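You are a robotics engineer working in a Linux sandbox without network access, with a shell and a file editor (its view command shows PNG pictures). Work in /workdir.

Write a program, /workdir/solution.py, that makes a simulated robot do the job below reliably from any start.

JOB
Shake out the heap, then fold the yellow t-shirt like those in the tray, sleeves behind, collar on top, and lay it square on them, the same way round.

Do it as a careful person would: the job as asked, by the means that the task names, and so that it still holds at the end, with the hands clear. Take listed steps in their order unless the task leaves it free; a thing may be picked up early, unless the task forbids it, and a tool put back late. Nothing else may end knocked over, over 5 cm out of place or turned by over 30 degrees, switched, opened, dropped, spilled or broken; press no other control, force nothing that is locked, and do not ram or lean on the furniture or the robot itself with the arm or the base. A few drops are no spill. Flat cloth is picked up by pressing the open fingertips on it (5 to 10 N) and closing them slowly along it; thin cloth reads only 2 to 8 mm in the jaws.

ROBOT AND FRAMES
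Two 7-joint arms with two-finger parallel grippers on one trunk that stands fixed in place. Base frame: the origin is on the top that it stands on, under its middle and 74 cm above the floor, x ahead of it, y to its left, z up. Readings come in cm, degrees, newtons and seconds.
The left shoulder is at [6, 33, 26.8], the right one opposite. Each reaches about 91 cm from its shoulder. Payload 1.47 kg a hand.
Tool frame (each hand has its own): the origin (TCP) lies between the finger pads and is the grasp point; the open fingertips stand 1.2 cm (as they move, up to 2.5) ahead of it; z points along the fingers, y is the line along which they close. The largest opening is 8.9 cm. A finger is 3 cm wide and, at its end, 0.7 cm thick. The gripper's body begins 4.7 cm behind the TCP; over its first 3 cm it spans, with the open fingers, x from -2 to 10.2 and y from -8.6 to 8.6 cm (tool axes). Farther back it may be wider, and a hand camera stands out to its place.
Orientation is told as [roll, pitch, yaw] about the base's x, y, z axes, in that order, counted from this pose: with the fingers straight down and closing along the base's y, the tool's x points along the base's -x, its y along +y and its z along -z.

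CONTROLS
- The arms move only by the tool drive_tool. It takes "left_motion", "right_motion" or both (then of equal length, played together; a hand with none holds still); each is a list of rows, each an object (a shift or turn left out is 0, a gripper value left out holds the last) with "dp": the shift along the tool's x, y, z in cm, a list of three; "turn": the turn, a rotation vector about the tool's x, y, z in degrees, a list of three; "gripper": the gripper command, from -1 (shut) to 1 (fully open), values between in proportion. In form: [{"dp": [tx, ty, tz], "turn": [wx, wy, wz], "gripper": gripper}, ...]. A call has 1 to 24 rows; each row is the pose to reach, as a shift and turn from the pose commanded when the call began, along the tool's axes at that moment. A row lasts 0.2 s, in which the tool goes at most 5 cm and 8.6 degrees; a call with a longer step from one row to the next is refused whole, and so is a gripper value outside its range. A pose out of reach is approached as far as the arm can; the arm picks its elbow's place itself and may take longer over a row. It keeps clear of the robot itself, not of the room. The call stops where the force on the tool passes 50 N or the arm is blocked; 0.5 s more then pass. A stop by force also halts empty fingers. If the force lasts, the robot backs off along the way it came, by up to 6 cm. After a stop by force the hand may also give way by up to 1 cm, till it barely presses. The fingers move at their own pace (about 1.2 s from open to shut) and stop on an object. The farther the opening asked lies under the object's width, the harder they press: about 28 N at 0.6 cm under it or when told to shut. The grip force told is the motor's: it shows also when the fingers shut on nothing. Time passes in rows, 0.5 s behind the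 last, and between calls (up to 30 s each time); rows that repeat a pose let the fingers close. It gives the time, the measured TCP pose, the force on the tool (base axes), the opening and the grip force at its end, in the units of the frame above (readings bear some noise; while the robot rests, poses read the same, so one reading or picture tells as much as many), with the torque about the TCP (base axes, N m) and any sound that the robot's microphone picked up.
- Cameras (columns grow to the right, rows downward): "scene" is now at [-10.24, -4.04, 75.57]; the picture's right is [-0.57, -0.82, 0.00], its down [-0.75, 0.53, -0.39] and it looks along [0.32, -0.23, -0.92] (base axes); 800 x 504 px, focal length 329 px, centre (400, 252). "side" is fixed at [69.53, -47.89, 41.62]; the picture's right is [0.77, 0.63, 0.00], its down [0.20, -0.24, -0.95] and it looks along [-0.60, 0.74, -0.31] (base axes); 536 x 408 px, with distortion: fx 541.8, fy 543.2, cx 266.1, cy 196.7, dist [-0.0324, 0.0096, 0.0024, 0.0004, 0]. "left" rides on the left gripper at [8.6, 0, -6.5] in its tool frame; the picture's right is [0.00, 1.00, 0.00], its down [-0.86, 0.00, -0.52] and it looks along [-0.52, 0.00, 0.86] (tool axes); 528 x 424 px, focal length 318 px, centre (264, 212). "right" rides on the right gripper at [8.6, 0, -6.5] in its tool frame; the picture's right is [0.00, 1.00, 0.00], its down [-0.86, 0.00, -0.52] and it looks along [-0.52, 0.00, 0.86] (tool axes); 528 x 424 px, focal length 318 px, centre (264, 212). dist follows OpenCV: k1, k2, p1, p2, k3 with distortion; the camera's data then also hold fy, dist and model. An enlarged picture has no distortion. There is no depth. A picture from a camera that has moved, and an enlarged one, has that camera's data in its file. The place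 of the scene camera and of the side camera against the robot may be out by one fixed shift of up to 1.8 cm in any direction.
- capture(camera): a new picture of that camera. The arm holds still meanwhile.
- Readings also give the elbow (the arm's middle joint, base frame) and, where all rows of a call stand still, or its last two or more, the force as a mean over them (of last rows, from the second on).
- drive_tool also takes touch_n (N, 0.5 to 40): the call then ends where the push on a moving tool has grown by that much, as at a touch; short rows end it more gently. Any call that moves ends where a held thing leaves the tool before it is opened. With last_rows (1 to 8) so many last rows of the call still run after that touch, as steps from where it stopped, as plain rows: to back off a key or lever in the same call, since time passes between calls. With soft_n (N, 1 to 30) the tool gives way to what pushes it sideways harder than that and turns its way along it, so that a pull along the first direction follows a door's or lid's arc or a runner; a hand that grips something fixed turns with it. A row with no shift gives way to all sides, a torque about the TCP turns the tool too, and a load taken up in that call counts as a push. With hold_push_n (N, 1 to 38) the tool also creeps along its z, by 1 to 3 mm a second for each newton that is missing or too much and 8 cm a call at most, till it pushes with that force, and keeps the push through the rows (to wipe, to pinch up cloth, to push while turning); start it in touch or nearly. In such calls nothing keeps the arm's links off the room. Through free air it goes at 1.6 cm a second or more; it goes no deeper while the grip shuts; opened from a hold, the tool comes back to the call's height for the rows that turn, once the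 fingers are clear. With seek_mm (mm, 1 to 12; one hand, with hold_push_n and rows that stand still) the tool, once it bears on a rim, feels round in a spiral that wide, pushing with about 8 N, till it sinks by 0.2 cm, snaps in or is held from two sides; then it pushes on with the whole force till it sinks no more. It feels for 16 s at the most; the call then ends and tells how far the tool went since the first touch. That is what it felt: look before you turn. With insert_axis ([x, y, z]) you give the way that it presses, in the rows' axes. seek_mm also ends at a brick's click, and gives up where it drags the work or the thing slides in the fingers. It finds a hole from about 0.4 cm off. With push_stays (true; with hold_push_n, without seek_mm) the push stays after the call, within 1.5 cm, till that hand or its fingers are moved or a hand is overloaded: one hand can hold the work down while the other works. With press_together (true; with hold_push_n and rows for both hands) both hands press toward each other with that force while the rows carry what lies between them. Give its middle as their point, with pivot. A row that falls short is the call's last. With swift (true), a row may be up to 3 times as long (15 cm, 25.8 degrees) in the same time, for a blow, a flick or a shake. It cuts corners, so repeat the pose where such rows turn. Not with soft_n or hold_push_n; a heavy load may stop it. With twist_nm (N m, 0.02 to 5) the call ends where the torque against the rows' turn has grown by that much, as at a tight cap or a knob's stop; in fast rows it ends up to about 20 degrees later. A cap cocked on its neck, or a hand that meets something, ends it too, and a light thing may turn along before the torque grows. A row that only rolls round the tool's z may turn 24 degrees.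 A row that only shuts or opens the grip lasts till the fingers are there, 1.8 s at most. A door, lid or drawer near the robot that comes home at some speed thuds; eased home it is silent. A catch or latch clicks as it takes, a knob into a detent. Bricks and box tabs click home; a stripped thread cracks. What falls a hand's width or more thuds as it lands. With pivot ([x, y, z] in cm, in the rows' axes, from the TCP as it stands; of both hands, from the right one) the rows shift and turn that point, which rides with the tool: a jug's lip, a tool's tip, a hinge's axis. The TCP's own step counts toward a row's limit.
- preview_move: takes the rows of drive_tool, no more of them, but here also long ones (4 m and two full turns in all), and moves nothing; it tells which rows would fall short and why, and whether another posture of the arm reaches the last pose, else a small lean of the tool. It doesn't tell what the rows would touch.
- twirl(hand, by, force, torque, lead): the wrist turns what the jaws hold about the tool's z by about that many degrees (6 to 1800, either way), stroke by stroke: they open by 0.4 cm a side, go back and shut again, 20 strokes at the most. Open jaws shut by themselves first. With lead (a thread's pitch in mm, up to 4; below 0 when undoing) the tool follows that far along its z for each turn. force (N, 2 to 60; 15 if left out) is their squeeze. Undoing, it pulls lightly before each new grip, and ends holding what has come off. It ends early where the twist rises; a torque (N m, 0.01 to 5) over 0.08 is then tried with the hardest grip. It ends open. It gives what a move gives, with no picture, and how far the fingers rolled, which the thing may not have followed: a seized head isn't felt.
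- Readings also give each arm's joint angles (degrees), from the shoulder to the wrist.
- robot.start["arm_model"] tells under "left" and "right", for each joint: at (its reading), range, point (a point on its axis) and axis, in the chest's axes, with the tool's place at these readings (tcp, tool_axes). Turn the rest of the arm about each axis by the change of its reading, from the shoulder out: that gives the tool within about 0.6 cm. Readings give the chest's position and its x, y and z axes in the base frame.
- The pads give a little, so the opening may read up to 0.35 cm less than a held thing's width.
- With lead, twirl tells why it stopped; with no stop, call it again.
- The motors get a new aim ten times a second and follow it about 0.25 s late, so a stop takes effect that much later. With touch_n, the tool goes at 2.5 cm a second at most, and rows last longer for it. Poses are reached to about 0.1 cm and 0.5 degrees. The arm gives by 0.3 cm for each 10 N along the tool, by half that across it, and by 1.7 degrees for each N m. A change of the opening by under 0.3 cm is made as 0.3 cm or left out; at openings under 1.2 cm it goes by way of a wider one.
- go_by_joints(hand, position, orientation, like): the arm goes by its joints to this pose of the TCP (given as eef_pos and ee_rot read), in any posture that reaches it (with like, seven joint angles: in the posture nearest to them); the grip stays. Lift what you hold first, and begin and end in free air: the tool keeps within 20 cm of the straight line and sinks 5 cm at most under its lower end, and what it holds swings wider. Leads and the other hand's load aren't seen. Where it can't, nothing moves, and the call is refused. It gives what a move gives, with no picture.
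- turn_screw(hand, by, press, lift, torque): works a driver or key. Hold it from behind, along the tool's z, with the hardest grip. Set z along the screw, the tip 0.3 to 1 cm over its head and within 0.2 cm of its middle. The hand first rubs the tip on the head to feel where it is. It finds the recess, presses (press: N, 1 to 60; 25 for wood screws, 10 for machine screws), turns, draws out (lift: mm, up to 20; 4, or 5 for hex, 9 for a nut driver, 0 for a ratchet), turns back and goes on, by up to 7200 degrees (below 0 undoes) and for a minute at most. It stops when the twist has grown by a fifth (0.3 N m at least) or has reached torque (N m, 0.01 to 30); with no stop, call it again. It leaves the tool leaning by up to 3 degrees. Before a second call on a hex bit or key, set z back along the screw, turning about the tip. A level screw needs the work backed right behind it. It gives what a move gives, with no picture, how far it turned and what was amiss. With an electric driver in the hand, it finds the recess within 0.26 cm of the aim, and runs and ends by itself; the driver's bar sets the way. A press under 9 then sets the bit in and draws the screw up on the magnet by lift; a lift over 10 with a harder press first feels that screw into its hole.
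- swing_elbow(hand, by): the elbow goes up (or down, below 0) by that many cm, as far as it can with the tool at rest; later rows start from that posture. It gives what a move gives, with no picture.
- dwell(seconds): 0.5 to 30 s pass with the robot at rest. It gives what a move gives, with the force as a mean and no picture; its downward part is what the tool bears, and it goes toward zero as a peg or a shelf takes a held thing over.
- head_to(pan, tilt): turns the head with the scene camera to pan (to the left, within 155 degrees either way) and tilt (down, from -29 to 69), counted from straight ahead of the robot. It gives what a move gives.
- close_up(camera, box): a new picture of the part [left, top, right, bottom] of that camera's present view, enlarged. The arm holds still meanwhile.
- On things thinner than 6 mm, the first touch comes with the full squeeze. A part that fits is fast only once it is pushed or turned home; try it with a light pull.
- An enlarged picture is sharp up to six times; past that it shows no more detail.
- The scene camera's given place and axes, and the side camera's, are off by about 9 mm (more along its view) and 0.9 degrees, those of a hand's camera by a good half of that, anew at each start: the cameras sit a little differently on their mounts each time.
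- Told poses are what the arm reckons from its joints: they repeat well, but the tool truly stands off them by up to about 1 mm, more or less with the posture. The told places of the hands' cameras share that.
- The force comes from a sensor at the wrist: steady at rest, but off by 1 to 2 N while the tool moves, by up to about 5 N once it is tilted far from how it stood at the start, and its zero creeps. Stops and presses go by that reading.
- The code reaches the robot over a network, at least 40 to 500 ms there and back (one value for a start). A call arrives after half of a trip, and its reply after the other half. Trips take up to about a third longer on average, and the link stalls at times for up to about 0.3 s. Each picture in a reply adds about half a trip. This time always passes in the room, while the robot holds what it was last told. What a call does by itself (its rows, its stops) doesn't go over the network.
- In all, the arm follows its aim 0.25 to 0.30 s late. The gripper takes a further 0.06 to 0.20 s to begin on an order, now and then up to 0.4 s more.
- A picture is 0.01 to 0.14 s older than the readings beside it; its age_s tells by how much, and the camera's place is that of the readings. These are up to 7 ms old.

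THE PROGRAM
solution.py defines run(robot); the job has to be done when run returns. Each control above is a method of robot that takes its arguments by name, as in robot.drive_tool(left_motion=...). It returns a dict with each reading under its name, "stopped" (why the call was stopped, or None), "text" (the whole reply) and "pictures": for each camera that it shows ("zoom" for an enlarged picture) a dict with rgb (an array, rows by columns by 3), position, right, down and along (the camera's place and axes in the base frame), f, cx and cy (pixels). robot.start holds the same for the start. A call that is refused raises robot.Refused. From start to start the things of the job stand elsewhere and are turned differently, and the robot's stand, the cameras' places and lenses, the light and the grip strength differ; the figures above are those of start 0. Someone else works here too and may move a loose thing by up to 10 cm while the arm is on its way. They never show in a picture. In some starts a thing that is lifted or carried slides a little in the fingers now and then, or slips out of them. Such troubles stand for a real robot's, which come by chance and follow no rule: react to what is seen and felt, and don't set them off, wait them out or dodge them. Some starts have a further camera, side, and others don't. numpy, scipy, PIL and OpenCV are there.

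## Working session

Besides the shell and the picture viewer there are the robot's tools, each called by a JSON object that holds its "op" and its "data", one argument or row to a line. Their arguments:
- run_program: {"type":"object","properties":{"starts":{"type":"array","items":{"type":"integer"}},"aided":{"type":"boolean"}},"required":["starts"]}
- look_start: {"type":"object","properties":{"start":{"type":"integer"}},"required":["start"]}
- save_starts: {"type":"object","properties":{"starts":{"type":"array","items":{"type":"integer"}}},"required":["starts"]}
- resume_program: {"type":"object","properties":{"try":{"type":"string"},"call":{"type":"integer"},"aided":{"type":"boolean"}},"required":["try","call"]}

Start 0 reads:
t: 0.0
left_eef_pos: [46.13, 21.77, 24.32]
left_ee_rot: [0.0, 0.0, 0.0]
left_ft_force: [0.0, 0.0, 0.0]
left_moment: [0.0, 0.0, 0.0]
left_width: 8.88
left_finger_force: 0.1
left_joint angles: [82.0, -22.5, -59.2, 125.0, -20.7, 68.3, -147.1]
left_elbow: [9.29, 42.29, 54.89]
right_eef_pos: [43.61, -15.49, 23.9]
right_ee_rot: [0.0, 0.0, 0.0]
right_ft_force: [0.0, 0.0, 0.0]
right_moment: [0.0, 0.0, 0.0]
right_width: 8.88
right_finger_force: 0.0
right_joint angles: [83.5, -18.9, -53.2, 126.1, -16.5, 66.3, -141.4]
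right_elbow: [9.41, -39.9, 55.49]
chest position: [0.01, 0.0, 26.8]
chest axes: [[1.0, 0.0, 0.0], [0.0, 1.0, 0.0], [0.0, 0.0, 1.0]]
head pan, tilt: [-35.1, 66.9]
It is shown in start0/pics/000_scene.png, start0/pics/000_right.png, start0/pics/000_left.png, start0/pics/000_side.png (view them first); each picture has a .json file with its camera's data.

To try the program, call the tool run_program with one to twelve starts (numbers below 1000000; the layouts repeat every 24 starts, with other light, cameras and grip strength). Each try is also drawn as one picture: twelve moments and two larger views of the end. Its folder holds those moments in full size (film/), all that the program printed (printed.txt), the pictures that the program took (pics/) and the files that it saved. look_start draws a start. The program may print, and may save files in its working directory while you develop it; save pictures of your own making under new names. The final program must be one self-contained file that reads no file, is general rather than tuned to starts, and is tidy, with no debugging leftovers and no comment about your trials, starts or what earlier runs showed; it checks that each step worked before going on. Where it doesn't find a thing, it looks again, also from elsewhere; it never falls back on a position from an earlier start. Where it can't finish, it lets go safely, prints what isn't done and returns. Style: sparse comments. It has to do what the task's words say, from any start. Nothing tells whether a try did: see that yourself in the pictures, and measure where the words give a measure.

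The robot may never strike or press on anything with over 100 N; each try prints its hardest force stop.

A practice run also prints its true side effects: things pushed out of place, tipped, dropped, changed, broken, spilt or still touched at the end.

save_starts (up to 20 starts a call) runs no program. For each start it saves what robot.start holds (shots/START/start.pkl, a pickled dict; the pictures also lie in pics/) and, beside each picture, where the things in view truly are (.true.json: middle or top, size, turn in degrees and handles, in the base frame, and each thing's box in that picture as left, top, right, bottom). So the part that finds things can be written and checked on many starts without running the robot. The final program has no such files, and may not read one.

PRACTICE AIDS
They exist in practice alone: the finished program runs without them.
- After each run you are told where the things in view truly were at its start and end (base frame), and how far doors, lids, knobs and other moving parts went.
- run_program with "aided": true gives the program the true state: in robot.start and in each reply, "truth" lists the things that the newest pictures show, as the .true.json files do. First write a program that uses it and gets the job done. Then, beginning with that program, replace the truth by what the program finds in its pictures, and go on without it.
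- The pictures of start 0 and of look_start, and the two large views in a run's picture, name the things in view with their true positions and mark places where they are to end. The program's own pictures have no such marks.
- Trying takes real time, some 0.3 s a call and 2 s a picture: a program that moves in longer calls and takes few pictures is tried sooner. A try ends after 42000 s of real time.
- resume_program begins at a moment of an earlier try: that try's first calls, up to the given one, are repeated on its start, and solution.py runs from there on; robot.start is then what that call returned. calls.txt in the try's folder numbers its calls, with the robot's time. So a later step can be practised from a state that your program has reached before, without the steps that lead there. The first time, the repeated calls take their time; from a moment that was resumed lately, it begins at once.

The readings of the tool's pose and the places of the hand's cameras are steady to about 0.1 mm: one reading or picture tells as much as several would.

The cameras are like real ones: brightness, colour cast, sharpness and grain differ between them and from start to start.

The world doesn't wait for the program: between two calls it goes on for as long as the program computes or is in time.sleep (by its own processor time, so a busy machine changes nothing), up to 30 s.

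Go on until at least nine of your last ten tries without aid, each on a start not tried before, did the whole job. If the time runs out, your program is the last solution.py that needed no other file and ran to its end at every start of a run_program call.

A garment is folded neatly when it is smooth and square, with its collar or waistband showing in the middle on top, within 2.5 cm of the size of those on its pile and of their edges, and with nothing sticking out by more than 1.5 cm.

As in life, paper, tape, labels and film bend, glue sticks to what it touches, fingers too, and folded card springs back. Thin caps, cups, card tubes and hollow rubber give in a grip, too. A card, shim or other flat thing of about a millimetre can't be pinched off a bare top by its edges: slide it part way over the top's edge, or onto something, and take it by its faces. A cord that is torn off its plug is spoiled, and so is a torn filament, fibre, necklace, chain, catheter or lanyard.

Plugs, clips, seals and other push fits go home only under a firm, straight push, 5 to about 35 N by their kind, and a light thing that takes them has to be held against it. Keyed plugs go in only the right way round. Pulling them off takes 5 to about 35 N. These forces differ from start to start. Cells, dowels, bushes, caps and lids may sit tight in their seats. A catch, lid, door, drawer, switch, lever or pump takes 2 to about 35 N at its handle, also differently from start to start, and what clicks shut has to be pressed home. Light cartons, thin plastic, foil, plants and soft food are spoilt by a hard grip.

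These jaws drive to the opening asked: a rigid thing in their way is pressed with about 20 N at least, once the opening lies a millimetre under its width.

```bash
cd /workdir; ls -laR . | head -50; cat start0/pics/*.json; nproc; free -g; python3 -c "import sys; print(sys.version)"; pip list 2>/dev/null | head -80
```

```text
.:
total 16
drwxr-xr-x  4 agent agent 4096 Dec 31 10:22 .
drwxr-xr-x 22 root  root  4096 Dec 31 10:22 ..
drwxr-xr-x  2 agent agent 4096 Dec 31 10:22 pics
drwxr-xr-x  3 agent agent 4096 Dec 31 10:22 start0

./pics:
total 8
drwxr-xr-x 2 agent agent 4096 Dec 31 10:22 .
drwxr-xr-x 4 agent agent 4096 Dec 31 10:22 ..

./start0:
total 12
drwxr-xr-x 3 agent agent 4096 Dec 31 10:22 .
drwxr-xr-x 4 agent agent 4096 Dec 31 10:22 ..
drwxr-xr-x 2 agent agent 4096 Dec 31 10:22 pics

./start0/pics:
total 1624
drwxr-xr-x 2 agent agent   4096 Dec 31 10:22 .
drwxr-xr-x 3 agent agent   4096 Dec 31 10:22 ..
-rw-r--r-- 1 agent agent    190 Jan  1  1970 000_left.json
-rw-r--r-- 1 agent agent 330920 Jan  1  1970 000_left.png
-rw-r--r-- 1 agent agent    195 Jan  1  1970 000_right.json
-rw-r--r-- 1 agent agent 279376 Jan  1  1970 000_right.png
-rw-r--r-- 1 agent agent    197 Jan  1  1970 000_scene.json
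-rw-r--r-- 1 agent agent 693764 Jan  1  1970 000_scene.png
-rw-r--r-- 1 agent agent    272 Jan  1  1970 000_side.json
-rw-r--r-- 1 agent agent 327008 Jan  1  1970 000_side.png
{"position": [37.5, 21.79, 30.69], "right": [-0.0, 1.0, -0.0001], "down": [0.8558, 0.0001, 0.5173], "along": [0.5173, -0.0001, -0.8558], "f": 317.9, "cx": 264.0, "cy": 212.0, "age_s": 0.047}{"position": [35.04, -15.69, 30.33], "right": [0.0008, 1.0, -0.0005], "down": [0.8554, -0.0006, 0.5179], "along": [0.5179, -0.0009, -0.8554], "f": 317.9, "cx": 264.0, "cy": 212.0, "age_s": 0.055}{"position": [-10.24, -4.04, 75.57], "right": [-0.5748, -0.8183, 0.0], "down": [-0.7528, 0.5288, -0.3921], "along": [0.3208, -0.2254, -0.9199], "f": 329.3, "cx": 400.0, "cy": 252.0, "age_s": 0.054}{"position": [69.53, -47.89, 41.62], "right": [0.7743, 0.6329, 0.0], "down": [0.1983, -0.2427, -0.9496], "along": [-0.601, 0.7353, -0.3134], "f": 541.8, "cx": 266.1, "cy": 196.7, "fy": 543.2, "dist": [-0.0324, 0.0096, 0.0024, 0.0004, 0], "model": "radial", "age_s": 0.119}2
               total        used        free      shared  buff/cache   available
Mem:               3           0           3           0           0           3
Swap:              0           0           0
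3.13.15 (main, Aug  5 2026, 12:25:43) [GCC 15.3.0]
```

View /workdir/start0/pics/000_scene.png

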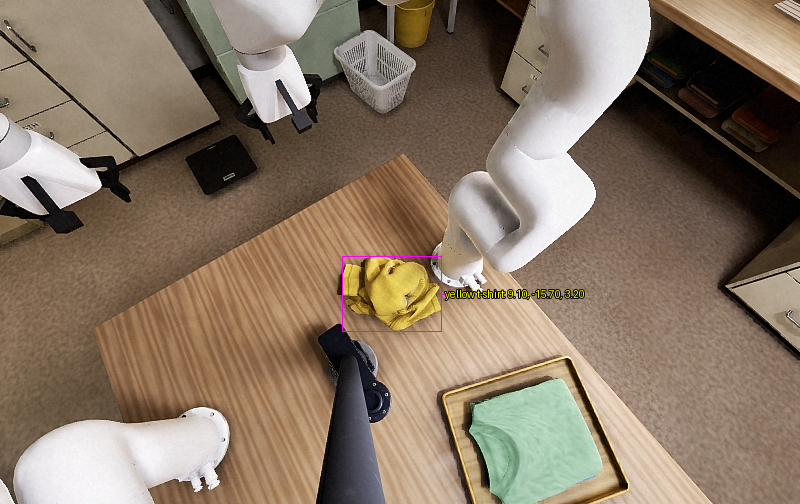

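View /workdir/start0/pics/000_right.png

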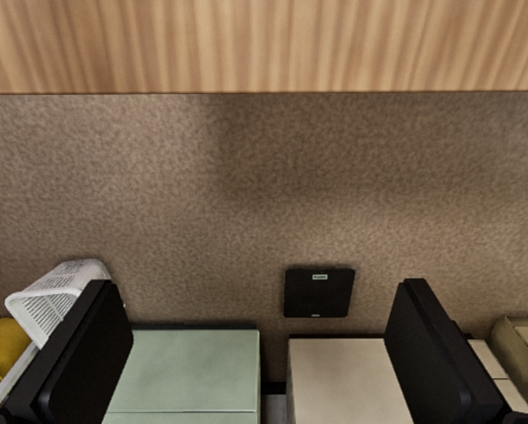

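View /workdir/start0/pics/000_left.png

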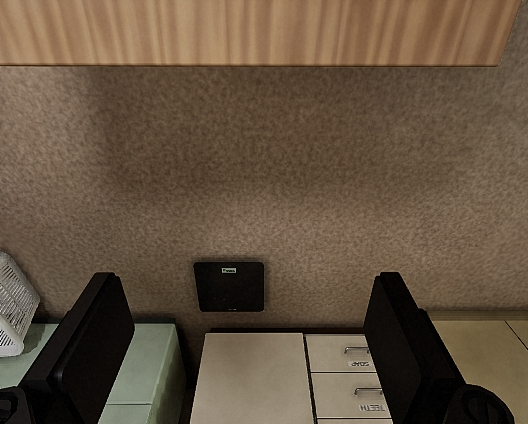

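View /workdir/start0/pics/000_side.png

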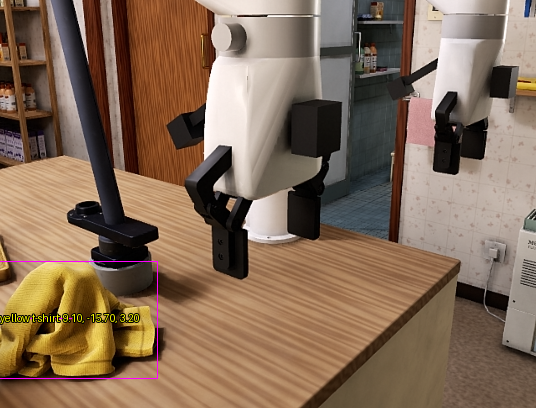

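{"op": "save_starts", "data": {
  "starts": [0,1,2,3,4,5,6,7,8,9,10,11]
}}

```text
shots/0: start.pkl, pics/000_scene.true.json, pics/000_right.true.json, pics/000_left.true.json, pics/000_side.true.json
shots/1: start.pkl, pics/000_scene.true.json, pics/000_right.true.json, pics/000_left.true.json, pics/000_side.true.json
shots/2: start.pkl, pics/000_scene.true.json, pics/000_right.true.json, pics/000_left.true.json, pics/000_side.true.json
shots/3: start.pkl, pics/000_scene.true.json, pics/000_right.true.json, pics/000_left.true.json, pics/000_side.true.json
shots/4: start.pkl, pics/000_scene.true.json, pics/000_right.true.json, pics/000_left.true.json, pics/000_side.true.json
shots/5: start.pkl, pics/000_scene.true.json, pics/000_right.true.json, pics/000_left.true.json, pics/000_side.true.json
shots/6: start.pkl, pics/000_scene.true.json, pics/000_right.true.json, pics/000_left.true.json, pics/000_side.true.json
shots/7: start.pkl, pics/000_scene.true.json, pics/000_right.true.json, pics/000_left.true.json, pics/000_side.true.json
shots/8: start.pkl, pics/000_scene.true.json, pics/000_right.true.json, pics/000_left.true.json, pics/000_side.true.json
shots/9: start.pkl, pics/000_scene.true.json, pics/000_right.true.json, pics/000_left.true.json, pics/000_side.true.json
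shots/10: start.pkl, pics/000_scene.true.json, pics/000_right.true.json, pics/000_left.true.json, pics/000_side.true.json
shots/11: start.pkl, pics/000_scene.true.json, pics/000_right.true.json, pics/000_left.true.json, pics/000_side.true.json
```

{"op": "look_start", "data": {
  "start": 1
}}

```text
t: 0.0
left_eef_pos: [42.16, 19.08, 23.89]
left_ee_rot: [0.0, 0.0, 0.0]
left_ft_force: [0.0, 0.0, 0.0]
left_moment: [0.0, 0.0, 0.0]
left_width: 8.89
left_finger_force: 0.1
left_joint angles: [37.9, -16.7, -15.4, 131.7, -4.8, 64.6, -154.8]
left_elbow: [4.01, 36.32, 56.29]
right_eef_pos: [44.09, -13.98, 24.17]
right_ee_rot: [0.0, -0.1, 0.1]
right_ft_force: [0.0, 0.0, 0.0]
right_moment: [0.0, 0.0, 0.0]
right_width: 8.89
right_finger_force: 0.0
right_joint angles: [51.9, -9.8, -24.0, 124.3, -4.4, 64.6, -150.0]
right_elbow: [7.51, -34.5, 56.49]
chest position: [-0.0, 0.01, 26.81]
chest axes: [[1.0, 0.0, 0.0], [0.0, 1.0, 0.0], [0.0, 0.0, 1.0]]
head pan, tilt: [-31.3, 60.8]
pictures: runs/002_start1/pics/000_scene.png, runs/002_start1/pics/000_right.png, runs/002_start1/pics/000_left.png, runs/002_start1/pics/000_side.png
```

{"op": "save_starts", "data": {
  "starts": [12,13,14,15,16,17,18,19,20,21,22,23]
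}}

```text
shots/12: start.pkl, pics/000_scene.true.json, pics/000_right.true.json, pics/000_left.true.json, pics/000_side.true.json
shots/13: start.pkl, pics/000_scene.true.json, pics/000_right.true.json, pics/000_left.true.json, pics/000_side.true.json
shots/14: start.pkl, pics/000_scene.true.json, pics/000_right.true.json, pics/000_left.true.json, pics/000_side.true.json
shots/15: start.pkl, pics/000_scene.true.json, pics/000_right.true.json, pics/000_left.true.json, pics/000_side.true.json
shots/16: start.pkl, pics/000_scene.true.json, pics/000_right.true.json, pics/000_left.true.json, pics/000_side.true.json
shots/17: start.pkl, pics/000_scene.true.json, pics/000_right.true.json, pics/000_left.true.json, pics/000_side.true.json
shots/18: start.pkl, pics/000_scene.true.json, pics/000_right.true.json, pics/000_left.true.json, pics/000_side.true.json
shots/19: start.pkl, pics/000_scene.true.json, pics/000_right.true.json, pics/000_left.true.json, pics/000_side.true.json
shots/20: start.pkl, pics/000_scene.true.json, pics/000_right.true.json, pics/000_left.true.json, pics/000_side.true.json
shots/21: start.pkl, pics/000_scene.true.json, pics/000_right.true.json, pics/000_left.true.json, pics/000_side.true.json
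shots/22: start.pkl, pics/000_scene.true.json, pics/000_right.true.json, pics/000_left.true.json, pics/000_side.true.json
shots/23: start.pkl, pics/000_scene.true.json, pics/000_right.true.json, pics/000_left.true.json, pics/000_side.true.json
```

```bash
cd /workdir; for i in $(seq 12 23); do echo $i; cat shots/$i/pics/000_scene.true.json; echo; done; mkdir -p dev view; cat > dev/mont.py <<'E'
import sys, cv2, numpy as np
def mont(files, out, cols=3, w=640, labels=None):
    ims=[]
    for i,f in enumerate(files):
        im=cv2.imread(f) if isinstance(f,str) else f
        h=int(im.shape[0]*w/im.shape[1])
        im=cv2.resize(im,(w,h),interpolation=cv2.INTER_AREA)
        t=labels[i] if labels else (f[-30:] if isinstance(f,str) else str(i))
        cv2.putText(im,t,(4,16),0,0.5,(0,0,0),3); cv2.putText(im,t,(4,16),0,0.5,(255,255,255),1)
        ims.append(im)
    H=max(i.shape[0] for i in ims)
    ims=[np.pad(i,((0,H-i.shape[0]),(0,0),(0,0))) for i in ims]
    while len(ims)%cols: ims.append(np.zeros_like(ims[0]))
    cv2.imwrite(out,np.vstack([np.hstack(ims[i:i+cols]) for i in range(0,len(ims),cols)]))
if __name__=='__main__':
    mont(sys.argv[4:],sys.argv[1],int(sys.argv[2]),int(sys.argv[3]))
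E
python3 dev/mont.py view/a.jpg 3 600 $(for i in $(seq 0 11); do echo shots/$i/pics/000_scene.png; done)
python3 dev/mont.py view/b.jpg 3 600 $(for i in $(seq 12 23); do echo shots/$i/pics/000_scene.png; done)
```

```text
12
{"time_s": 0.0, "things": [{"name": "yellow t-shirt", "centre": [14.1, -15.7, 3.2], "corners": [[18.5, -5.9, 0.2], [4.1, -22.8, 0.4], [9.0, -25.8, 0.4], [25.8, -10.9, 0.8]], "top_z": 11.1, "own_corners": [[14.5, -23.6, 0.1], [13.6, -16.4, 0.1], [23.9, -10.8, 0.1], [6.4, -21.2, 0.1]], "lies_open": 0.2, "neck": [16.3, -7.3, 0.5], "box": [363, 222, 470, 308]}]}
13
{"time_s": 0.0, "things": [{"name": "yellow t-shirt", "centre": [14.1, -15.7, 3.2], "corners": [[18.5, -5.9, 0.2], [4.1, -22.8, 0.4], [9.0, -25.8, 0.4], [25.8, -10.9, 0.8]], "top_z": 11.1, "own_corners": [[14.5, -23.6, 0.1], [13.6, -16.4, 0.1], [23.9, -10.8, 0.1], [6.4, -21.2, 0.1]], "lies_open": 0.2, "neck": [16.3, -7.3, 0.5], "box": [341, 263, 438, 336]}]}
14
{"time_s": 0.0, "things": [{"name": "yellow t-shirt", "centre": [14.1, -15.7, 3.2], "corners": [[18.5, -5.9, 0.2], [4.1, -22.8, 0.4], [9.0, -25.8, 0.4], [25.8, -10.9, 0.8]], "top_z": 11.1, "own_corners": [[14.5, -23.6, 0.1], [13.6, -16.4, 0.1], [23.9, -10.8, 0.1], [6.4, -21.2, 0.1]], "lies_open": 0.2, "neck": [16.3, -7.3, 0.5], "box": [333, 277, 451, 368]}]}
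15
{"time_s": 0.0, "things": [{"name": "yellow t-shirt", "centre": [14.1, -15.7, 3.2], "corners": [[18.5, -5.9, 0.2], [4.1, -22.8, 0.4], [9.0, -25.8, 0.4], [25.8, -10.9, 0.8]], "top_z": 11.1, "own_corners": [[14.5, -23.6, 0.1], [13.6, -16.4, 0.1], [23.9, -10.8, 0.1], [6.4, -21.2, 0.1]], "lies_open": 0.2, "neck": [16.3, -7.3, 0.5], "box": [394, 233, 486, 313]}]}
16
{"time_s": 0.0, "things": [{"name": "yellow t-shirt", "centre": [9.1, -15.7, 3.2], "corners": [[13.5, -5.9, 0.2], [-0.9, -22.8, 0.4], [4.0, -25.8, 0.4], [20.8, -10.9, 0.8]], "top_z": 11.1, "own_corners": [[9.5, -23.6, 0.1], [8.6, -16.4, 0.1], [18.9, -10.8, 0.1], [1.4, -21.2, 0.1]], "lies_open": 0.2, "neck": [11.3, -7.3, 0.5], "box": [348, 241, 441, 309]}]}
17
{"time_s": 0.0, "things": [{"name": "yellow t-shirt", "centre": [14.1, -15.7, 3.2], "corners": [[18.5, -5.9, 0.2], [4.1, -22.8, 0.4], [9.0, -25.8, 0.4], [25.8, -10.9, 0.8]], "top_z": 11.1, "own_corners": [[14.5, -23.6, 0.1], [13.6, -16.4, 0.1], [23.9, -10.8, 0.1], [6.4, -21.2, 0.1]], "lies_open": 0.2, "neck": [16.3, -7.3, 0.5], "box": [384, 285, 483, 369]}]}
18
{"time_s": 0.0, "things": [{"name": "yellow t-shirt", "centre": [40.7, 9.1, 3.2], "corners": [[30.8, 13.5, 0.2], [47.8, -0.8, 0.4], [50.8, 4.0, 0.4], [35.9, 20.8, 0.8]], "top_z": 11.1, "own_corners": [[48.6, 9.6, 0.1], [41.4, 8.7, 0.1], [35.8, 18.9, 0.1], [46.2, 1.4, 0.1]], "lies_open": 0.2, "neck": [32.3, 11.3, 0.5], "box": [340, 221, 422, 285]}]}
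19
{"time_s": 0.0, "things": [{"name": "yellow t-shirt", "centre": [19.1, -15.7, 3.2], "corners": [[23.5, -5.9, 0.2], [9.1, -22.8, 0.4], [14.0, -25.8, 0.4], [30.8, -10.9, 0.8]], "top_z": 11.1, "own_corners": [[19.5, -23.6, 0.1], [18.6, -16.4, 0.1], [28.9, -10.8, 0.1], [11.4, -21.2, 0.1]], "lies_open": 0.2, "neck": [21.3, -7.3, 0.5], "box": [382, 230, 464, 299]}]}
20
{"time_s": 0.0, "things": [{"name": "yellow t-shirt", "centre": [41.3, 10.9, 3.2], "corners": [[31.2, 16.0, 0.4], [46.1, -0.8, 0.8], [51.1, 6.5, 0.2], [34.2, 20.9, 0.4]], "top_z": 11.1, "own_corners": [[33.4, 10.5, 0.1], [40.6, 11.4, 0.1], [46.2, 1.1, 0.1], [35.8, 18.6, 0.1]], "lies_open": 0.21, "neck": [49.7, 8.7, 0.5], "box": [365, 217, 445, 280]}, {"name": "folded green t-shirt", "centre": [40.1, -29.8, 3.6], "size": [18.9, 22.9, 2.1], "yaw": 111.0, "tilt": 0, "foot_top_z": [2.6, 4.7], "box": [507, 238, 597, 314]}]}
21
{"time_s": 0.0, "things": [{"name": "yellow t-shirt", "centre": [14.1, -15.7, 3.2], "corners": [[18.5, -5.9, 0.2], [4.1, -22.8, 0.4], [9.0, -25.8, 0.4], [25.8, -10.9, 0.8]], "top_z": 11.1, "own_corners": [[14.5, -23.6, 0.1], [13.6, -16.4, 0.1], [23.9, -10.8, 0.1], [6.4, -21.2, 0.1]], "lies_open": 0.2, "neck": [16.3, -7.3, 0.5], "box": [394, 278, 486, 361]}]}
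22
{"time_s": 0.0, "things": [{"name": "yellow t-shirt", "centre": [59.1, -20.7, 3.2], "corners": [[63.5, -10.9, 0.2], [49.1, -27.8, 0.4], [54.0, -30.8, 0.4], [70.8, -15.9, 0.8]], "top_z": 11.1, "own_corners": [[59.5, -28.6, 0.1], [58.6, -21.4, 0.1], [68.9, -15.8, 0.1], [51.4, -26.2, 0.1]], "lies_open": 0.2, "neck": [61.3, -12.3, 0.5], "box": [265, 240, 346, 292]}, {"name": "folded green t-shirt", "centre": [31.4, -22.1, 3.6], "size": [18.9, 22.9, 2.1], "yaw": 14.0, "tilt": 0, "foot_top_z": [2.6, 4.7], "box": [306, 284, 412, 379]}, {"name": "folded blue t-shirt", "centre": [30.5, -22.2, 1.5], "size": [18.9, 22.9, 2.1], "yaw": 11.0, "tilt": 0, "foot_top_z": [0.3, 2.7], "box": [315, 318, 416, 382]}, {"name": "clothes tray", "centre": [31.2, -22.4, 1.3], "size": [29.0, 25.0, 2.5], "yaw": -78.0, "tilt": 0, "foot_top_z": [0.0, 2.5], "box": [283, 271, 437, 414]}]}
23
{"time_s": 0.0, "things": [{"name": "yellow t-shirt", "centre": [14.1, -15.7, 3.2], "corners": [[18.5, -5.9, 0.2], [4.1, -22.8, 0.4], [9.0, -25.8, 0.4], [25.8, -10.9, 0.8]], "top_z": 11.1, "own_corners": [[14.5, -23.6, 0.1], [13.6, -16.4, 0.1], [23.9, -10.8, 0.1], [6.4, -21.2, 0.1]], "lies_open": 0.2, "neck": [16.3, -7.3, 0.5], "box": [395, 212, 486, 291]}]}
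```

View /workdir/view/a.jpg

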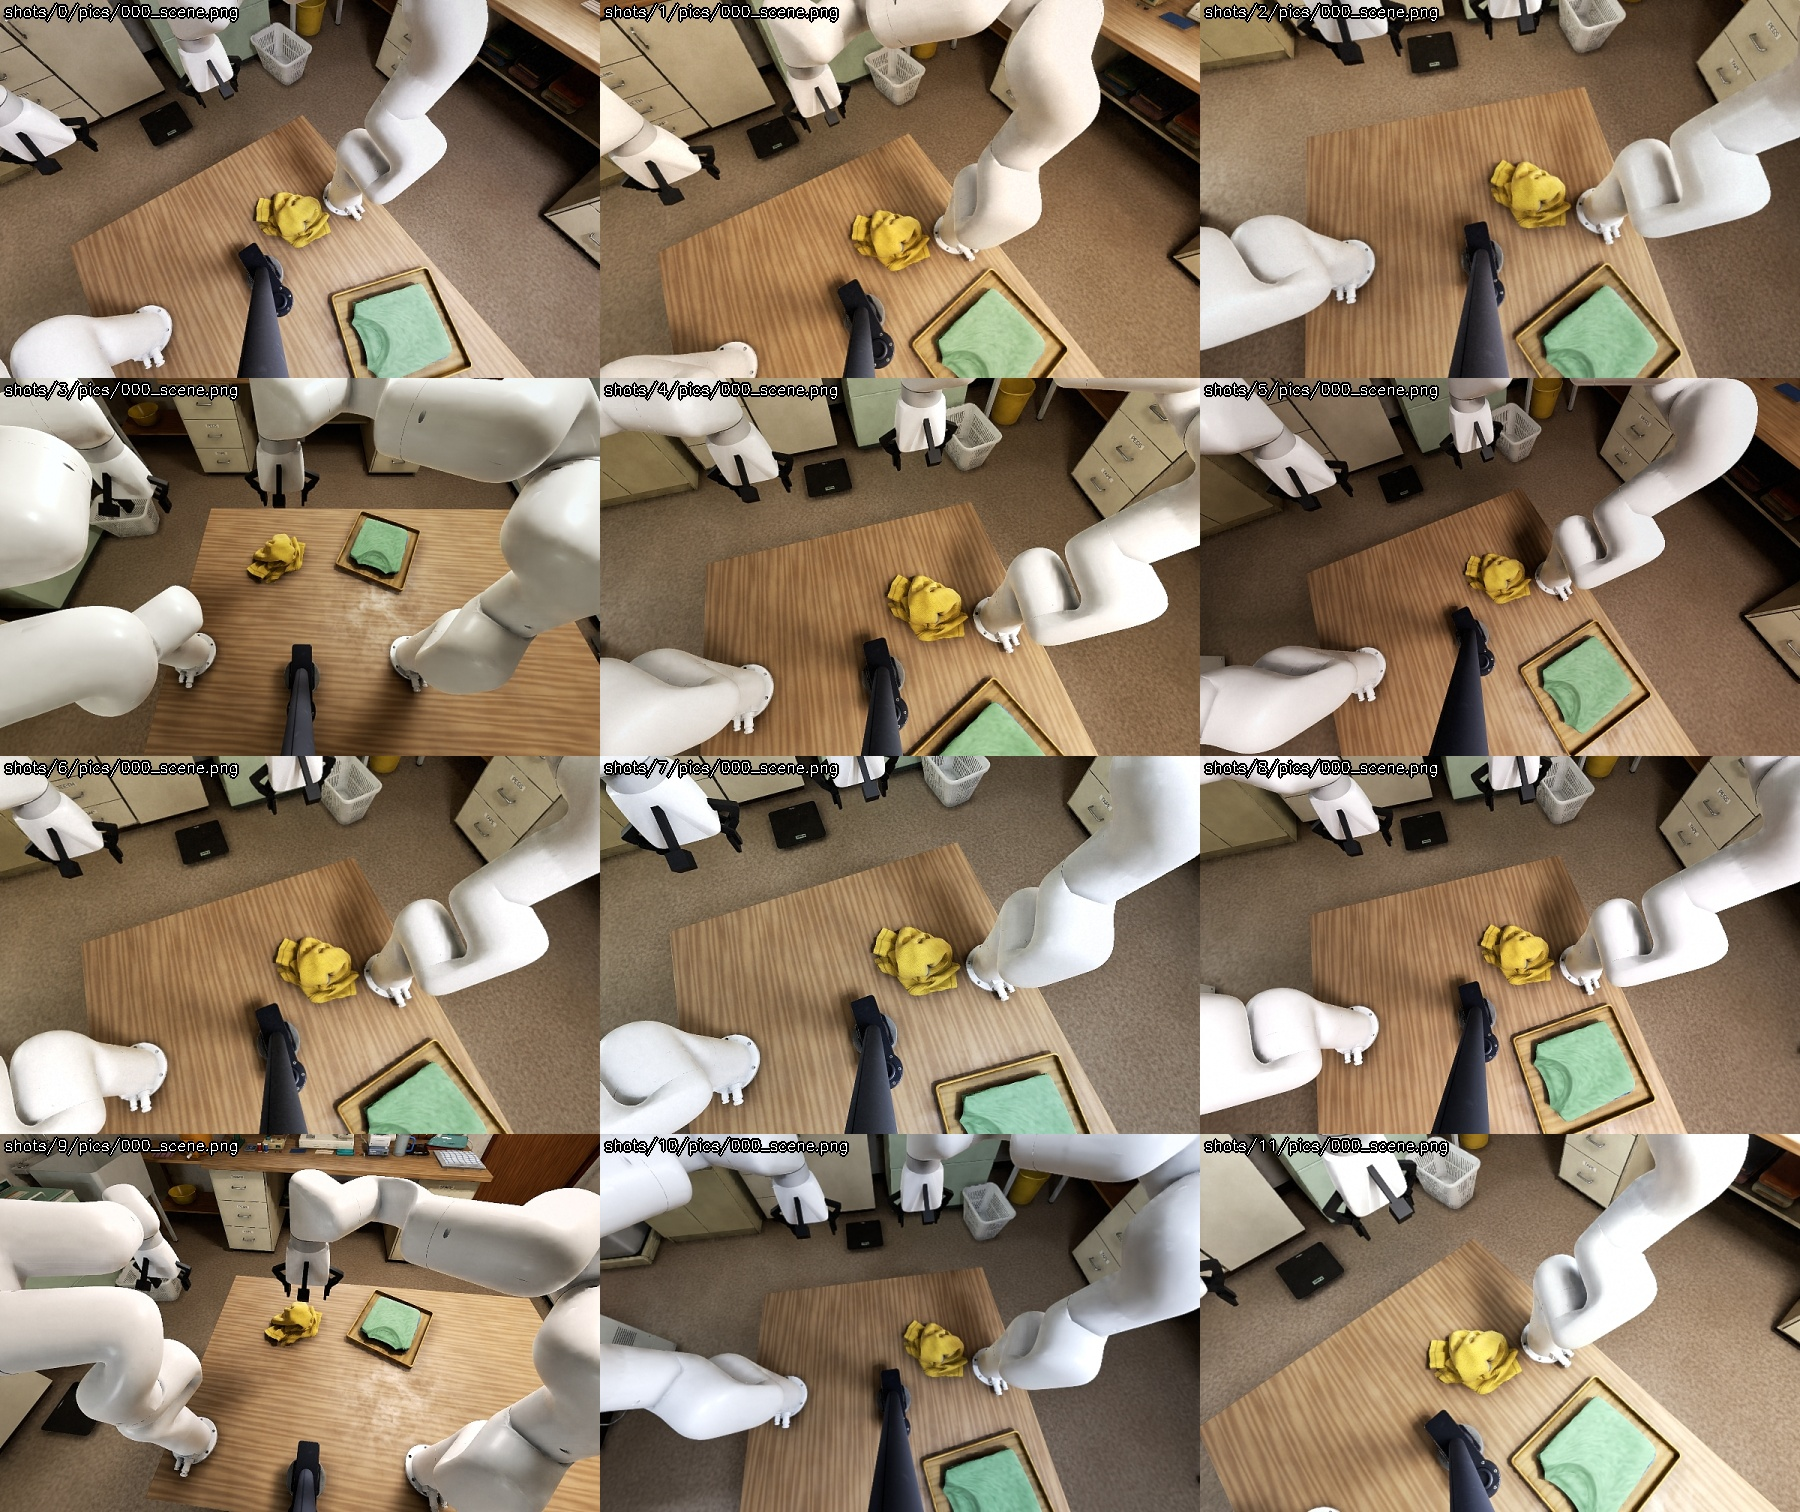

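View /workdir/view/b.jpg

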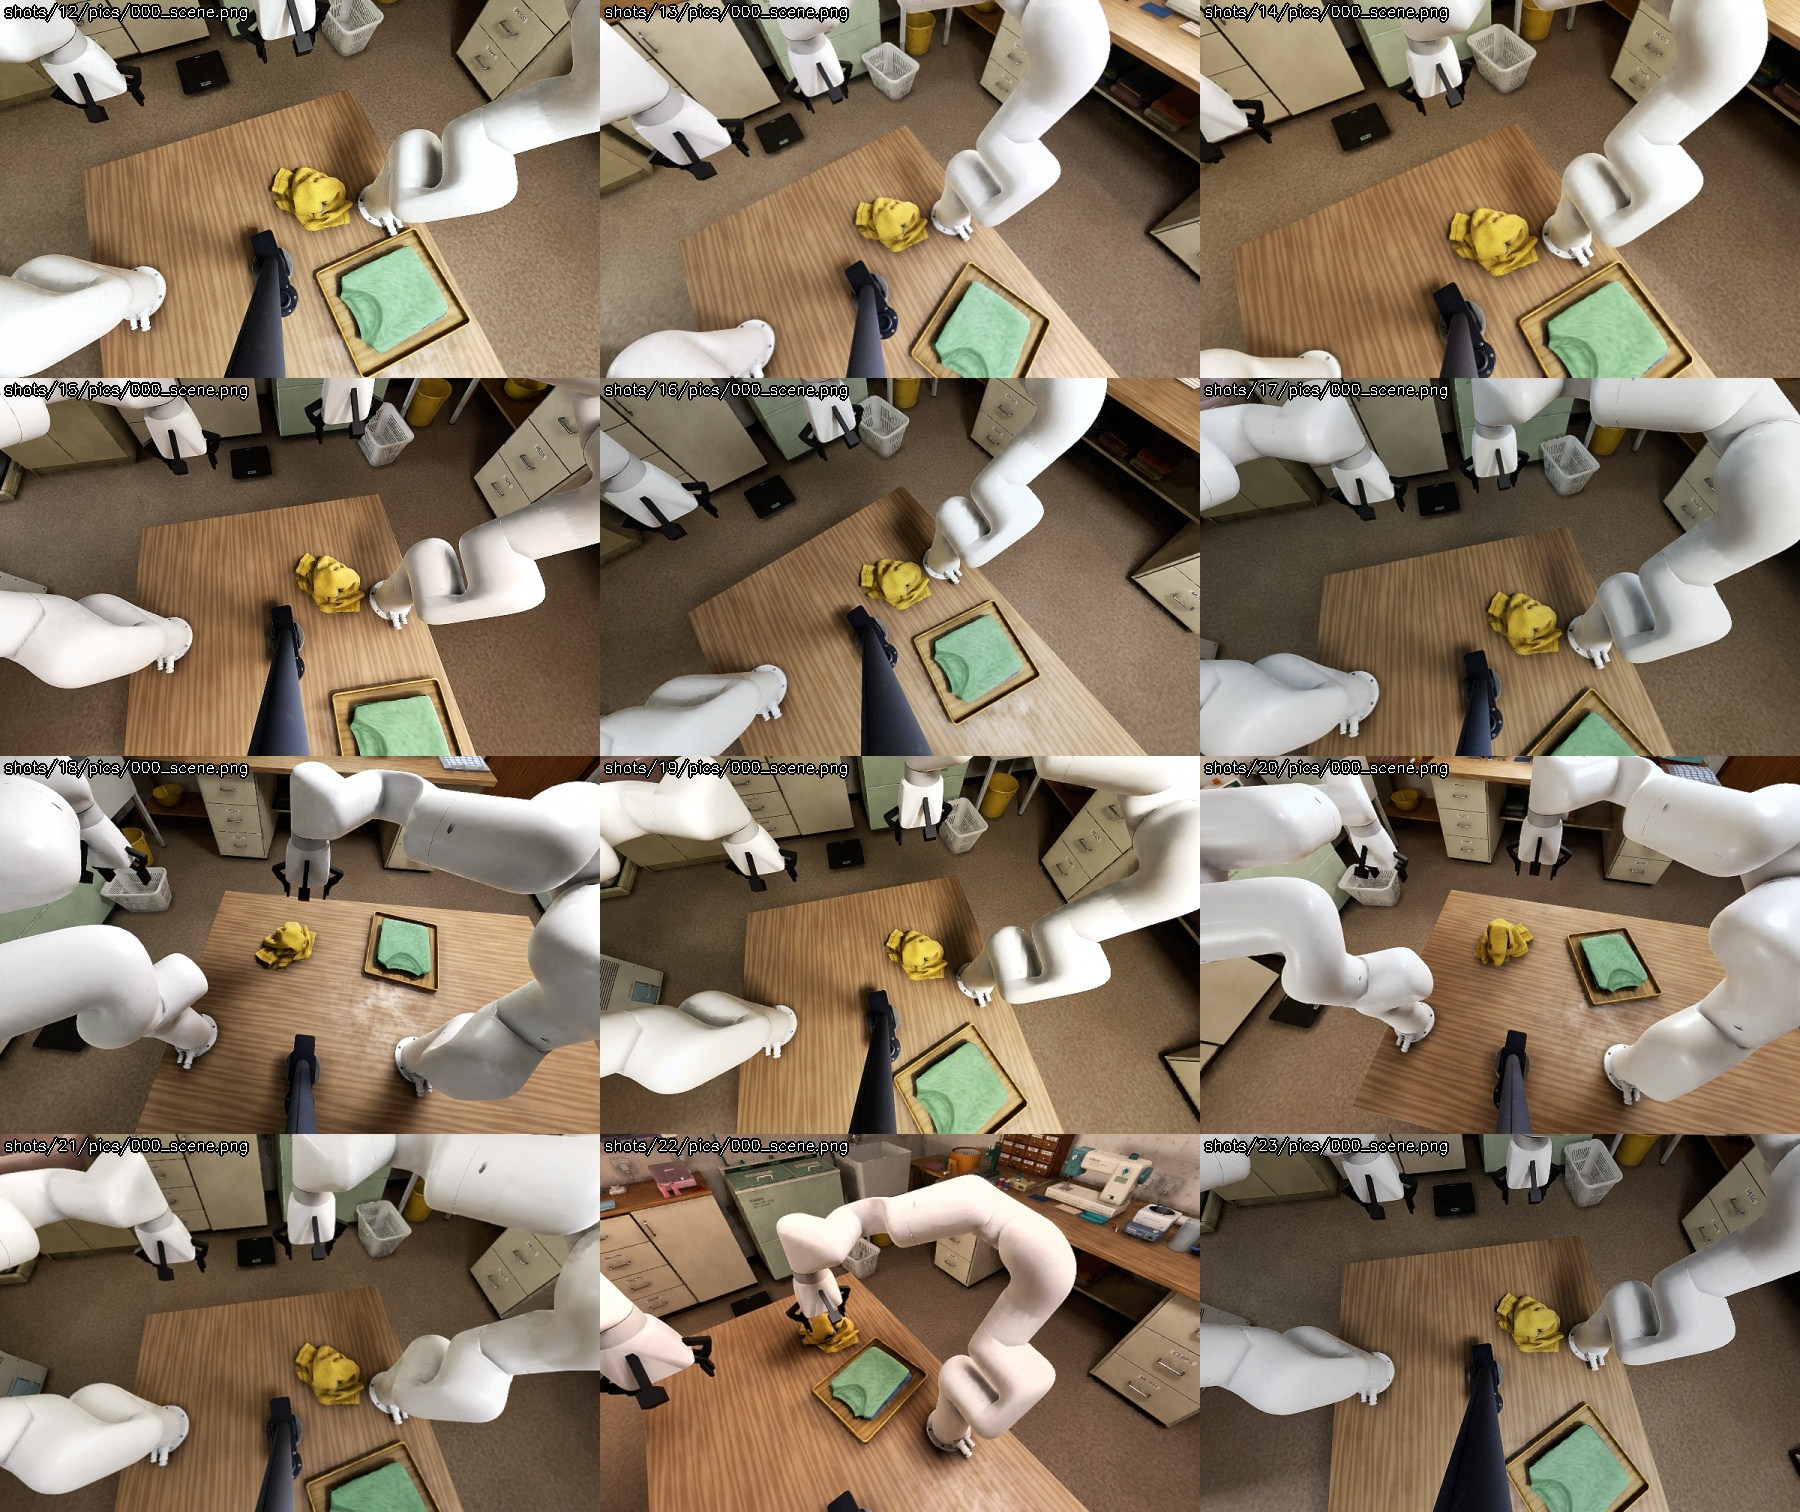

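```bash
cd /workdir; cat > dev/base0.py <<'E'
import time, pickle, os
import numpy as np, cv2
from scipy.spatial.transform import Rotation as Rot, Slerp
R0=np.diag([-1.,1,-1])
def rpy(r,p,y): return Rot.from_euler('xyz',[r,p,y],degrees=True).as_matrix()@R0
def to_rpy(R): return Rot.from_matrix(R@R0).as_euler('xyz',degrees=True)
class Bot:
    def __init__(s,robot):
        s.r=robot; s.last=robot.start; s.n=0
    def call(s,name,**k):
        t=time.time()
        o=getattr(s.r,name)(**k)
        if 'left_eef_pos' in o: s.last=o
        s.n+=1
        print(s.n,name,'real %.1f'%(time.time()-t),'t',o.get('t'),'stop',o.get('stopped'),flush=True)
        return o
    def pose(s,h): return np.array(s.last[h+'_eef_pos']),rpy(*s.last[h+'_ee_rot'])
    def show(s,h): print('   ',h,*[s.last[h+k] for k in ('_eef_pos','_ee_rot','_ft_force','_width','_finger_force','_joint angles')])
    def rows(s,plan,**k):
        n=len(next(iter(plan.values())))
        for i in range(0,n,24):
            a={}
            for h,rows in plan.items():
                p0,Q=s.pose(h); out=[]
                for p,R,g in rows[i:i+24]:
                    d={'dp':(Q.T@(np.array(p)-p0)).tolist(),'turn':Rot.from_matrix(Q.T@R).as_rotvec(degrees=True).tolist()}
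                    if g is not None: d['gripper']=float(g)
                    out.append(d)
                a[h+'_motion']=out
            o=s.call('drive_tool',**a,**k)
            for h in plan: s.show(h)
            if o['stopped']: break
        return o
    def move(s,step=4.,**goals):
        k={a:goals.pop(a) for a in list(goals) if a not in('left','right')}
        n=1;G={}
        for h,g in goals.items():
            p0,Q=s.pose(h); p=np.array(g[0],float) if g[0] is not None else p0; R=g[1] if len(g)>1 and g[1] is not None else Q
            w=Rot.from_matrix(R@Q.T).as_rotvec()
            G[h]=(p0,Q,p,w,g[2] if len(g)>2 else None)
            n=max(n,int(np.ceil(np.linalg.norm(p-p0)/step)),int(np.ceil(np.degrees(np.linalg.norm(w))/8)))
        return s.rows({h:[(p0+(p-p0)*i/n,Rot.from_rotvec(w*i/n).as_matrix()@Q,g) for i in range(1,n+1)] for h,(p0,Q,p,w,g) in G.items()},**k)
def proj(c,P):
    d=np.array(P,float)-c['position']; z=d@c['along']
    return np.stack([c['cx']+c['f']*(d@c['right'])/z,c['cy']+c['f']*(d@c['down'])/z],-1)
E
cat dev/base0.py - > solution.py <<'E'
def run(robot):
    b=Bot(robot)
    print([a for a in dir(robot) if not a.startswith('_')])
    print(robot.start.get('truth'))
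    o=b.call('close_up',camera='scene',box=[300,195,440,285]); print(o['text']); print({k:(v if k!='rgb' else v.shape) for k,v in o['pictures']['zoom'].items()})
    o=b.call('close_up',camera='scene',box=[430,170,580,280]); print(o.get('truth'))
    o=b.move(left=([36,9,26],rpy(0,0,0)),right=([40,-29,22],rpy(0,0,0))); print(o['text']); print(o.keys(), o['pictures'].keys())
    b.call('capture',camera='left'); o=b.call('capture',camera='right'); print(o.get('truth'))
    for pan,tilt in ((0,69),(90,69),(-90,69),(155,69),(0,0),(0,45)):
        o=b.call('head_to',pan=pan,tilt=tilt); print(pan,tilt,{c:(p['position'],p['along']) for c,p in o['pictures'].items()})
    o=b.call('preview_move',left_motion=[{'dp':[30,0,0]},{'dp':[36,-9,0]}]); print(o)
    o=b.move(left=([40,0,30],rpy(0,50,0)))
    b.call('capture',camera='left')
E
```

```text
(no output)
```

{"op": "run_program", "data": {
  "starts": [3],
  "aided": true
}}

```text
start 3: the program ran to its end; ended at 25 s after 14 calls; force stops 0; side effects: none; picture: runs/004_start3/film.png
truly, at the start (base frame, cm): yellow t-shirt middle [40.7, 9.1, 3.2], its own corners (two of the hem, then the upper outer ends) [[48.6, 9.6, 0.1], [41.4, 8.7, 0.1], [35.8, 18.9, 0.1], [46.2, 1.4, 0.1]], the middle of its top edge [32.3, 11.3, 0.5], 20% lying open; folded green t-shirt middle [45.3, -28.7, 3.6], turned 66.0 degrees
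truly, at the end (base frame, cm): yellow t-shirt middle [40.7, 9.1, 3.2], its own corners (two of the hem, then the upper outer ends) [[48.6, 9.6, 0.1], [41.4, 8.7, 0.1], [35.8, 18.9, 0.1], [46.2, 1.4, 0.1]], the middle of its top edge [32.3, 11.3, 0.5], 20% lying open; folded green t-shirt middle [45.3, -28.7, 3.6], turned 66.0 degrees; folded blue t-shirt middle [45.5, -29.6, 1.5], turned 63.0 degrees; clothes tray middle [45.4, -29.1, 1.3], turned -25.0 degrees
1.4 t None stop None
[{'name': 'yellow t-shirt', 'centre': [40.7, 9.1, 3.2], 'corners': [[30.8, 13.5, 0.2], [47.8, -0.8, 0.4], [50.8, 4.0, 0.4], [35.9, 20.8, 0.8]], 'top_z': 11.1, 'own_corners': [[48.6, 9.6, 0.1], [41.4, 8.7, 0.1], [35.8, 18.9, 0.1], [46.2, 1.4, 0.1]], 'lies_open': 0.2, 'neck': [32.3, 11.3, 0.5]}, {'name': 'folded green t-shirt', 'centre': [45.3, -28.7, 3.6], 'size': [18.9, 22.9, 2.1], 'yaw': 66.0, 'tilt': 0, 'foot_top_z': [2.6, 4.7]}, {'name': 'folded blue t-shirt', 'centre': [45.5, -29.6, 1.5], 'size': [18.9, 22.9, 2.1], 'yaw': 63.0, 'tilt': 0, 'foot_top_z': [0.3, 2.7]}, {'name': 'clothes tray', 'centre': [45.4, -29.1, 1.3], 'size': [29.0, 25.0, 2.5], 'yaw': -25.0, 'tilt': 0, 'foot_top_z': [0.0, 2.5]}]
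6 head_to real 2.6 t 6.5 stop None
0 69 {}
7 head_to real 4.0 t 9.0 stop None
90 69 {}
8 head_to real 5.5 t 12.5 stop None
-90 69 {}
9 head_to real 7.6 t 16.7 stop None
155 69 {}
10 head_to real 5.6 t 19.9 stop None
0 0 {}
11 head_to real 3.8 t 21.8 stop None
0 45 {}
12 preview_move real 0.9 t None stop None
{'stopped': None, 'text': "left hand would fall short: row 1, 2 (row 1: the arm would meet the robot's body; short by 22.8 cm and 0.0 degrees; no clear posture reaches the last pose from here; it does with the tool turned by [-30.0, 0.0, 0.0] degrees about the base axes)", 'left hand would fall short': "row 1, 2 (row 1: the arm would meet the robot's body; short by 22.8 cm and 0.0 degrees; no clear posture reaches the last pose from here; it does with the tool turned by [-30.0, 0.0, 0.0] degrees about the base axes)", 'truth': [{'name': 'yellow t-shirt', 'centre': [40.7, 9.1, 3.2], 'corners': [[30.8, 13.5, 0.2], [47.8, -0.8, 0.4], [50.8, 4.0, 0.4], [35.9, 20.8, 0.8]], 'top_z': 11.1, 'own_corners': [[48.6, 9.6, 0.1], [41.4, 8.7, 0.1], [35.8, 18.9, 0.1], [46.2, 1.4, 0.1]], 'lies_open': 0.2, 'neck': [32.3, 11.3, 0.5]}, {'name': 'folded green t-shirt', 'centre': [45.3, -28.7, 3.6], 'size': [18.9, 22.9, 2.1], 'yaw': 66.0, 'tilt': 0, 'foot_top_z': [2.6, 4.7]}, {'name': 'folded blue t-shirt', 'centre': [45.5, -29.6, 1.5], 'size': [18.9, 22.9, 2.1], 'yaw': 63.0, 'tilt': 0, 'foot_top_z': [0.3, 2.7]}, {'name': 'clothes tray', 'centre': [45.4, -29.1, 1.3], 'size': [29.0, 25.0, 2.5], 'yaw': -25.0, 'tilt': 0, 'foot_top_z': [0.0, 2.5]}], 'pictures': {}}
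13 drive_tool real 4.4 t 24.3 stop None
    left [39.09, 1.99, 29.16] [0.3, 39.3, 0.2] [0.0, -0.1, -0.1] 8.88 0.2 [-106.3, -73.9, 67.3, 70.4, 77.6, 155.4, 175.3]
14 capture real 1.3 t None stop None
```

```bash
cd /workdir; ls runs/004_start3 runs/004_start3/pics; cut -c1-400 runs/004_start3/printed.txt | head -50; cat runs/004_start3/calls.txt | cut -c1-200
```

```text
runs/004_start3:
calls.txt
film
film.png
pics
printed.txt
solution.py

runs/004_start3/pics:
000_left.json
000_left.png
000_right.json
000_right.png
000_scene.json
000_scene.png
000_side.json
000_side.png
001_zoom.json
001_zoom.png
002_zoom.json
002_zoom.png
004_left.json
004_left.png
005_right.json
005_right.png
017_left.json
017_left.png
['Refused', 'start']
[{'name': 'yellow t-shirt', 'centre': [40.7, 9.1, 3.2], 'corners': [[30.8, 13.5, 0.2], [47.8, -0.8, 0.4], [50.8, 4.0, 0.4], [35.9, 20.8, 0.8]], 'top_z': 11.1, 'own_corners': [[48.6, 9.6, 0.1], [41.4, 8.7, 0.1], [35.8, 18.9, 0.1], [46.2, 1.4, 0.1]], 'lies_open': 0.2, 'neck': [32.3, 11.3, 0.5]}, {'name': 'folded green t-shirt', 'centre': [45.3, -28.7, 3.6], 'size': [18.9, 22.9, 2.1], 'yaw': 66.0, 't
1 close_up real 1.2 t None stop None
5.60 times; it has an f, cx and cy of its own
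{'position': array([-7.580e+00,  2.000e-02,  7.669e+01]), 'right': array([ 0.0031, -1.    ,  0.    ]), 'down': array([-0.8543, -0.0026, -0.5197]), 'along': array([ 0.5197,  0.0016, -0.8543]), 'f': 1738.9, 'cx': 568.0, 'cy': 319.2, 'age_s': 0.04, 'rgb': (504, 800, 3)}
2 close_up real 1.6 t None stop None
[{'name': 'yellow t-shirt', 'centre': [40.7, 9.1, 3.2], 'corners': [[30.8, 13.5, 0.2], [47.8, -0.8, 0.4], [50.8, 4.0, 0.4], [35.9, 20.8, 0.8]], 'top_z': 11.1, 'own_corners': [[48.6, 9.6, 0.1], [41.4, 8.7, 0.1], [35.8, 18.9, 0.1], [46.2, 1.4, 0.1]], 'lies_open': 0.2, 'neck': [32.3, 11.3, 0.5]}, {'name': 'folded green t-shirt', 'centre': [45.3, -28.7, 3.6], 'size': [18.9, 22.9, 2.1], 'yaw': 66.0, 't
3 drive_tool real 5.1 t 3.9 stop None
    left [36.02, 8.94, 25.95] [0.1, 0.0, 0.0] [0.0, 0.1, 0.0] 8.88 0.1 [-52.3, -62.9, 60.7, 124.7, 51.2, 95.6, 173.8]
    right [39.98, -29.04, 21.94] [0.1, 0.0, 0.0] [0.0, 0.0, -0.2] 8.88 0.2 [27.4, -25.8, -18.8, 141.9, -9.0, 63.0, -165.5]
t: 3.9
left_eef_pos: [36.02, 8.94, 25.95]
left_ee_rot: [0.1, 0.0, 0.0]
left_ft_force: [0.0, 0.1, 0.0]
left_moment: [-0.02, 0.01, 0.01]
left_width: 8.88
left_finger_force: 0.1
left_joint angles: [-52.3, -62.9, 60.7, 124.7, 51.2, 95.6, 173.8]
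left_elbow: [-5.59, 10.52, 42.42]
right_eef_pos: [39.98, -29.04, 21.94]
right_ee_rot: [0.1, 0.0, 0.0]
right_ft_force: [0.0, 0.0, -0.2]
right_moment: [0.0, 0.0, -0.01]
right_width: 8.88
right_finger_force: 0.2
right_joint angles: [27.4, -25.8, -18.8, 141.9, -9.0, 63.0, -165.5]
right_elbow: [-0.61, -38.3, 55.29]
left joints allow a turn about the tool's z of: [360.0, 0.0]
right joints allow a turn about the tool's z of: [360.0, -60.0]
chest position: [-0.01, -0.02, 26.8]
chest axes: [[1.0, -0.0001, 0.0], [0.0001, 1.0, 0.0], [0.0, 0.0, 1.0]]
head pan, tilt: [0.2, 58.7]
dict_keys(['stopped', 'text', 't', 'left_eef_pos', 'left_ee_rot', 'left_ft_force', 'left_moment', 'left_width', 'left_finger_force', 'left_joint angles', 'left_elbow', 'right_eef_pos', 'right_ee_rot', 'right_ft_force', 'right_moment', 'right_width', 'right_finger_force', 'right_joint angles', 'right_elbow', "left joints allow a turn about the tool's z of", "right joints allow a turn about the tool
4 capture real 1.2 t None stop None
5 capture real 1.4 t None stop None
[{'name': 'yellow t-shirt', 'centre': [40.7, 9.1, 3.2], 'corners': [[30.8, 13.5, 0.2], [47.8, -0.8, 0.4], [50.8, 4.0, 0.4], [35.9, 20.8, 0.8]], 'top_z': 11.1, 'own_corners': [[48.6, 9.6, 0.1], [41.4, 8.7, 0.1], [35.8, 18.9, 0.1], [46.2, 1.4, 0.1]], 'lies_open': 0.2, 'neck': [32.3, 11.3, 0.5]}, {'name': 'folded green t-shirt', 'centre': [45.3, -28.7, 3.6], 'size': [18.9, 22.9, 2.1], 'yaw': 66.0, 't
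6 head_to real 2.6 t 6.5 stop None
0 69 {}
7 head_to real 4.0 t 9.0 stop None
90 69 {}
8 head_to real 5.5 t 12.5 stop None
-90 69 {}
9 head_to real 7.6 t 16.7 stop None
155 69 {}
10 head_to real 5.6 t 19.9 stop None
0 0 {}
11 head_to real 3.8 t 21.8 stop None
0 45 {}
12 preview_move real 0.9 t None stop None
{'stopped': None, 'text': "left hand would fall short: row 1, 2 (row 1: the arm would meet the robot's body; short by 22.8 cm and 0.0 degrees; no clear posture reaches the last pose from here; it does with the tool turned by [-30.0, 0.0, 0.0] degrees about the base axes)", 'left hand would fall short': "row 1, 2 (row 1: the arm would meet the robot's body; short by 22.8 cm and 0.0 degrees; no clea
1 0.2 s close_up
2 0.8 s close_up
3 3.9 s drive_tool
4 4.3 s capture
5 4.9 s capture
6 6.5 s head_to
7 9.0 s head_to
8 12.5 s head_to
9 16.7 s head_to
10 19.9 s head_to
11 21.8 s head_to
12 22.2 s preview_move
13 24.3 s drive_tool
14 24.6 s capture
```

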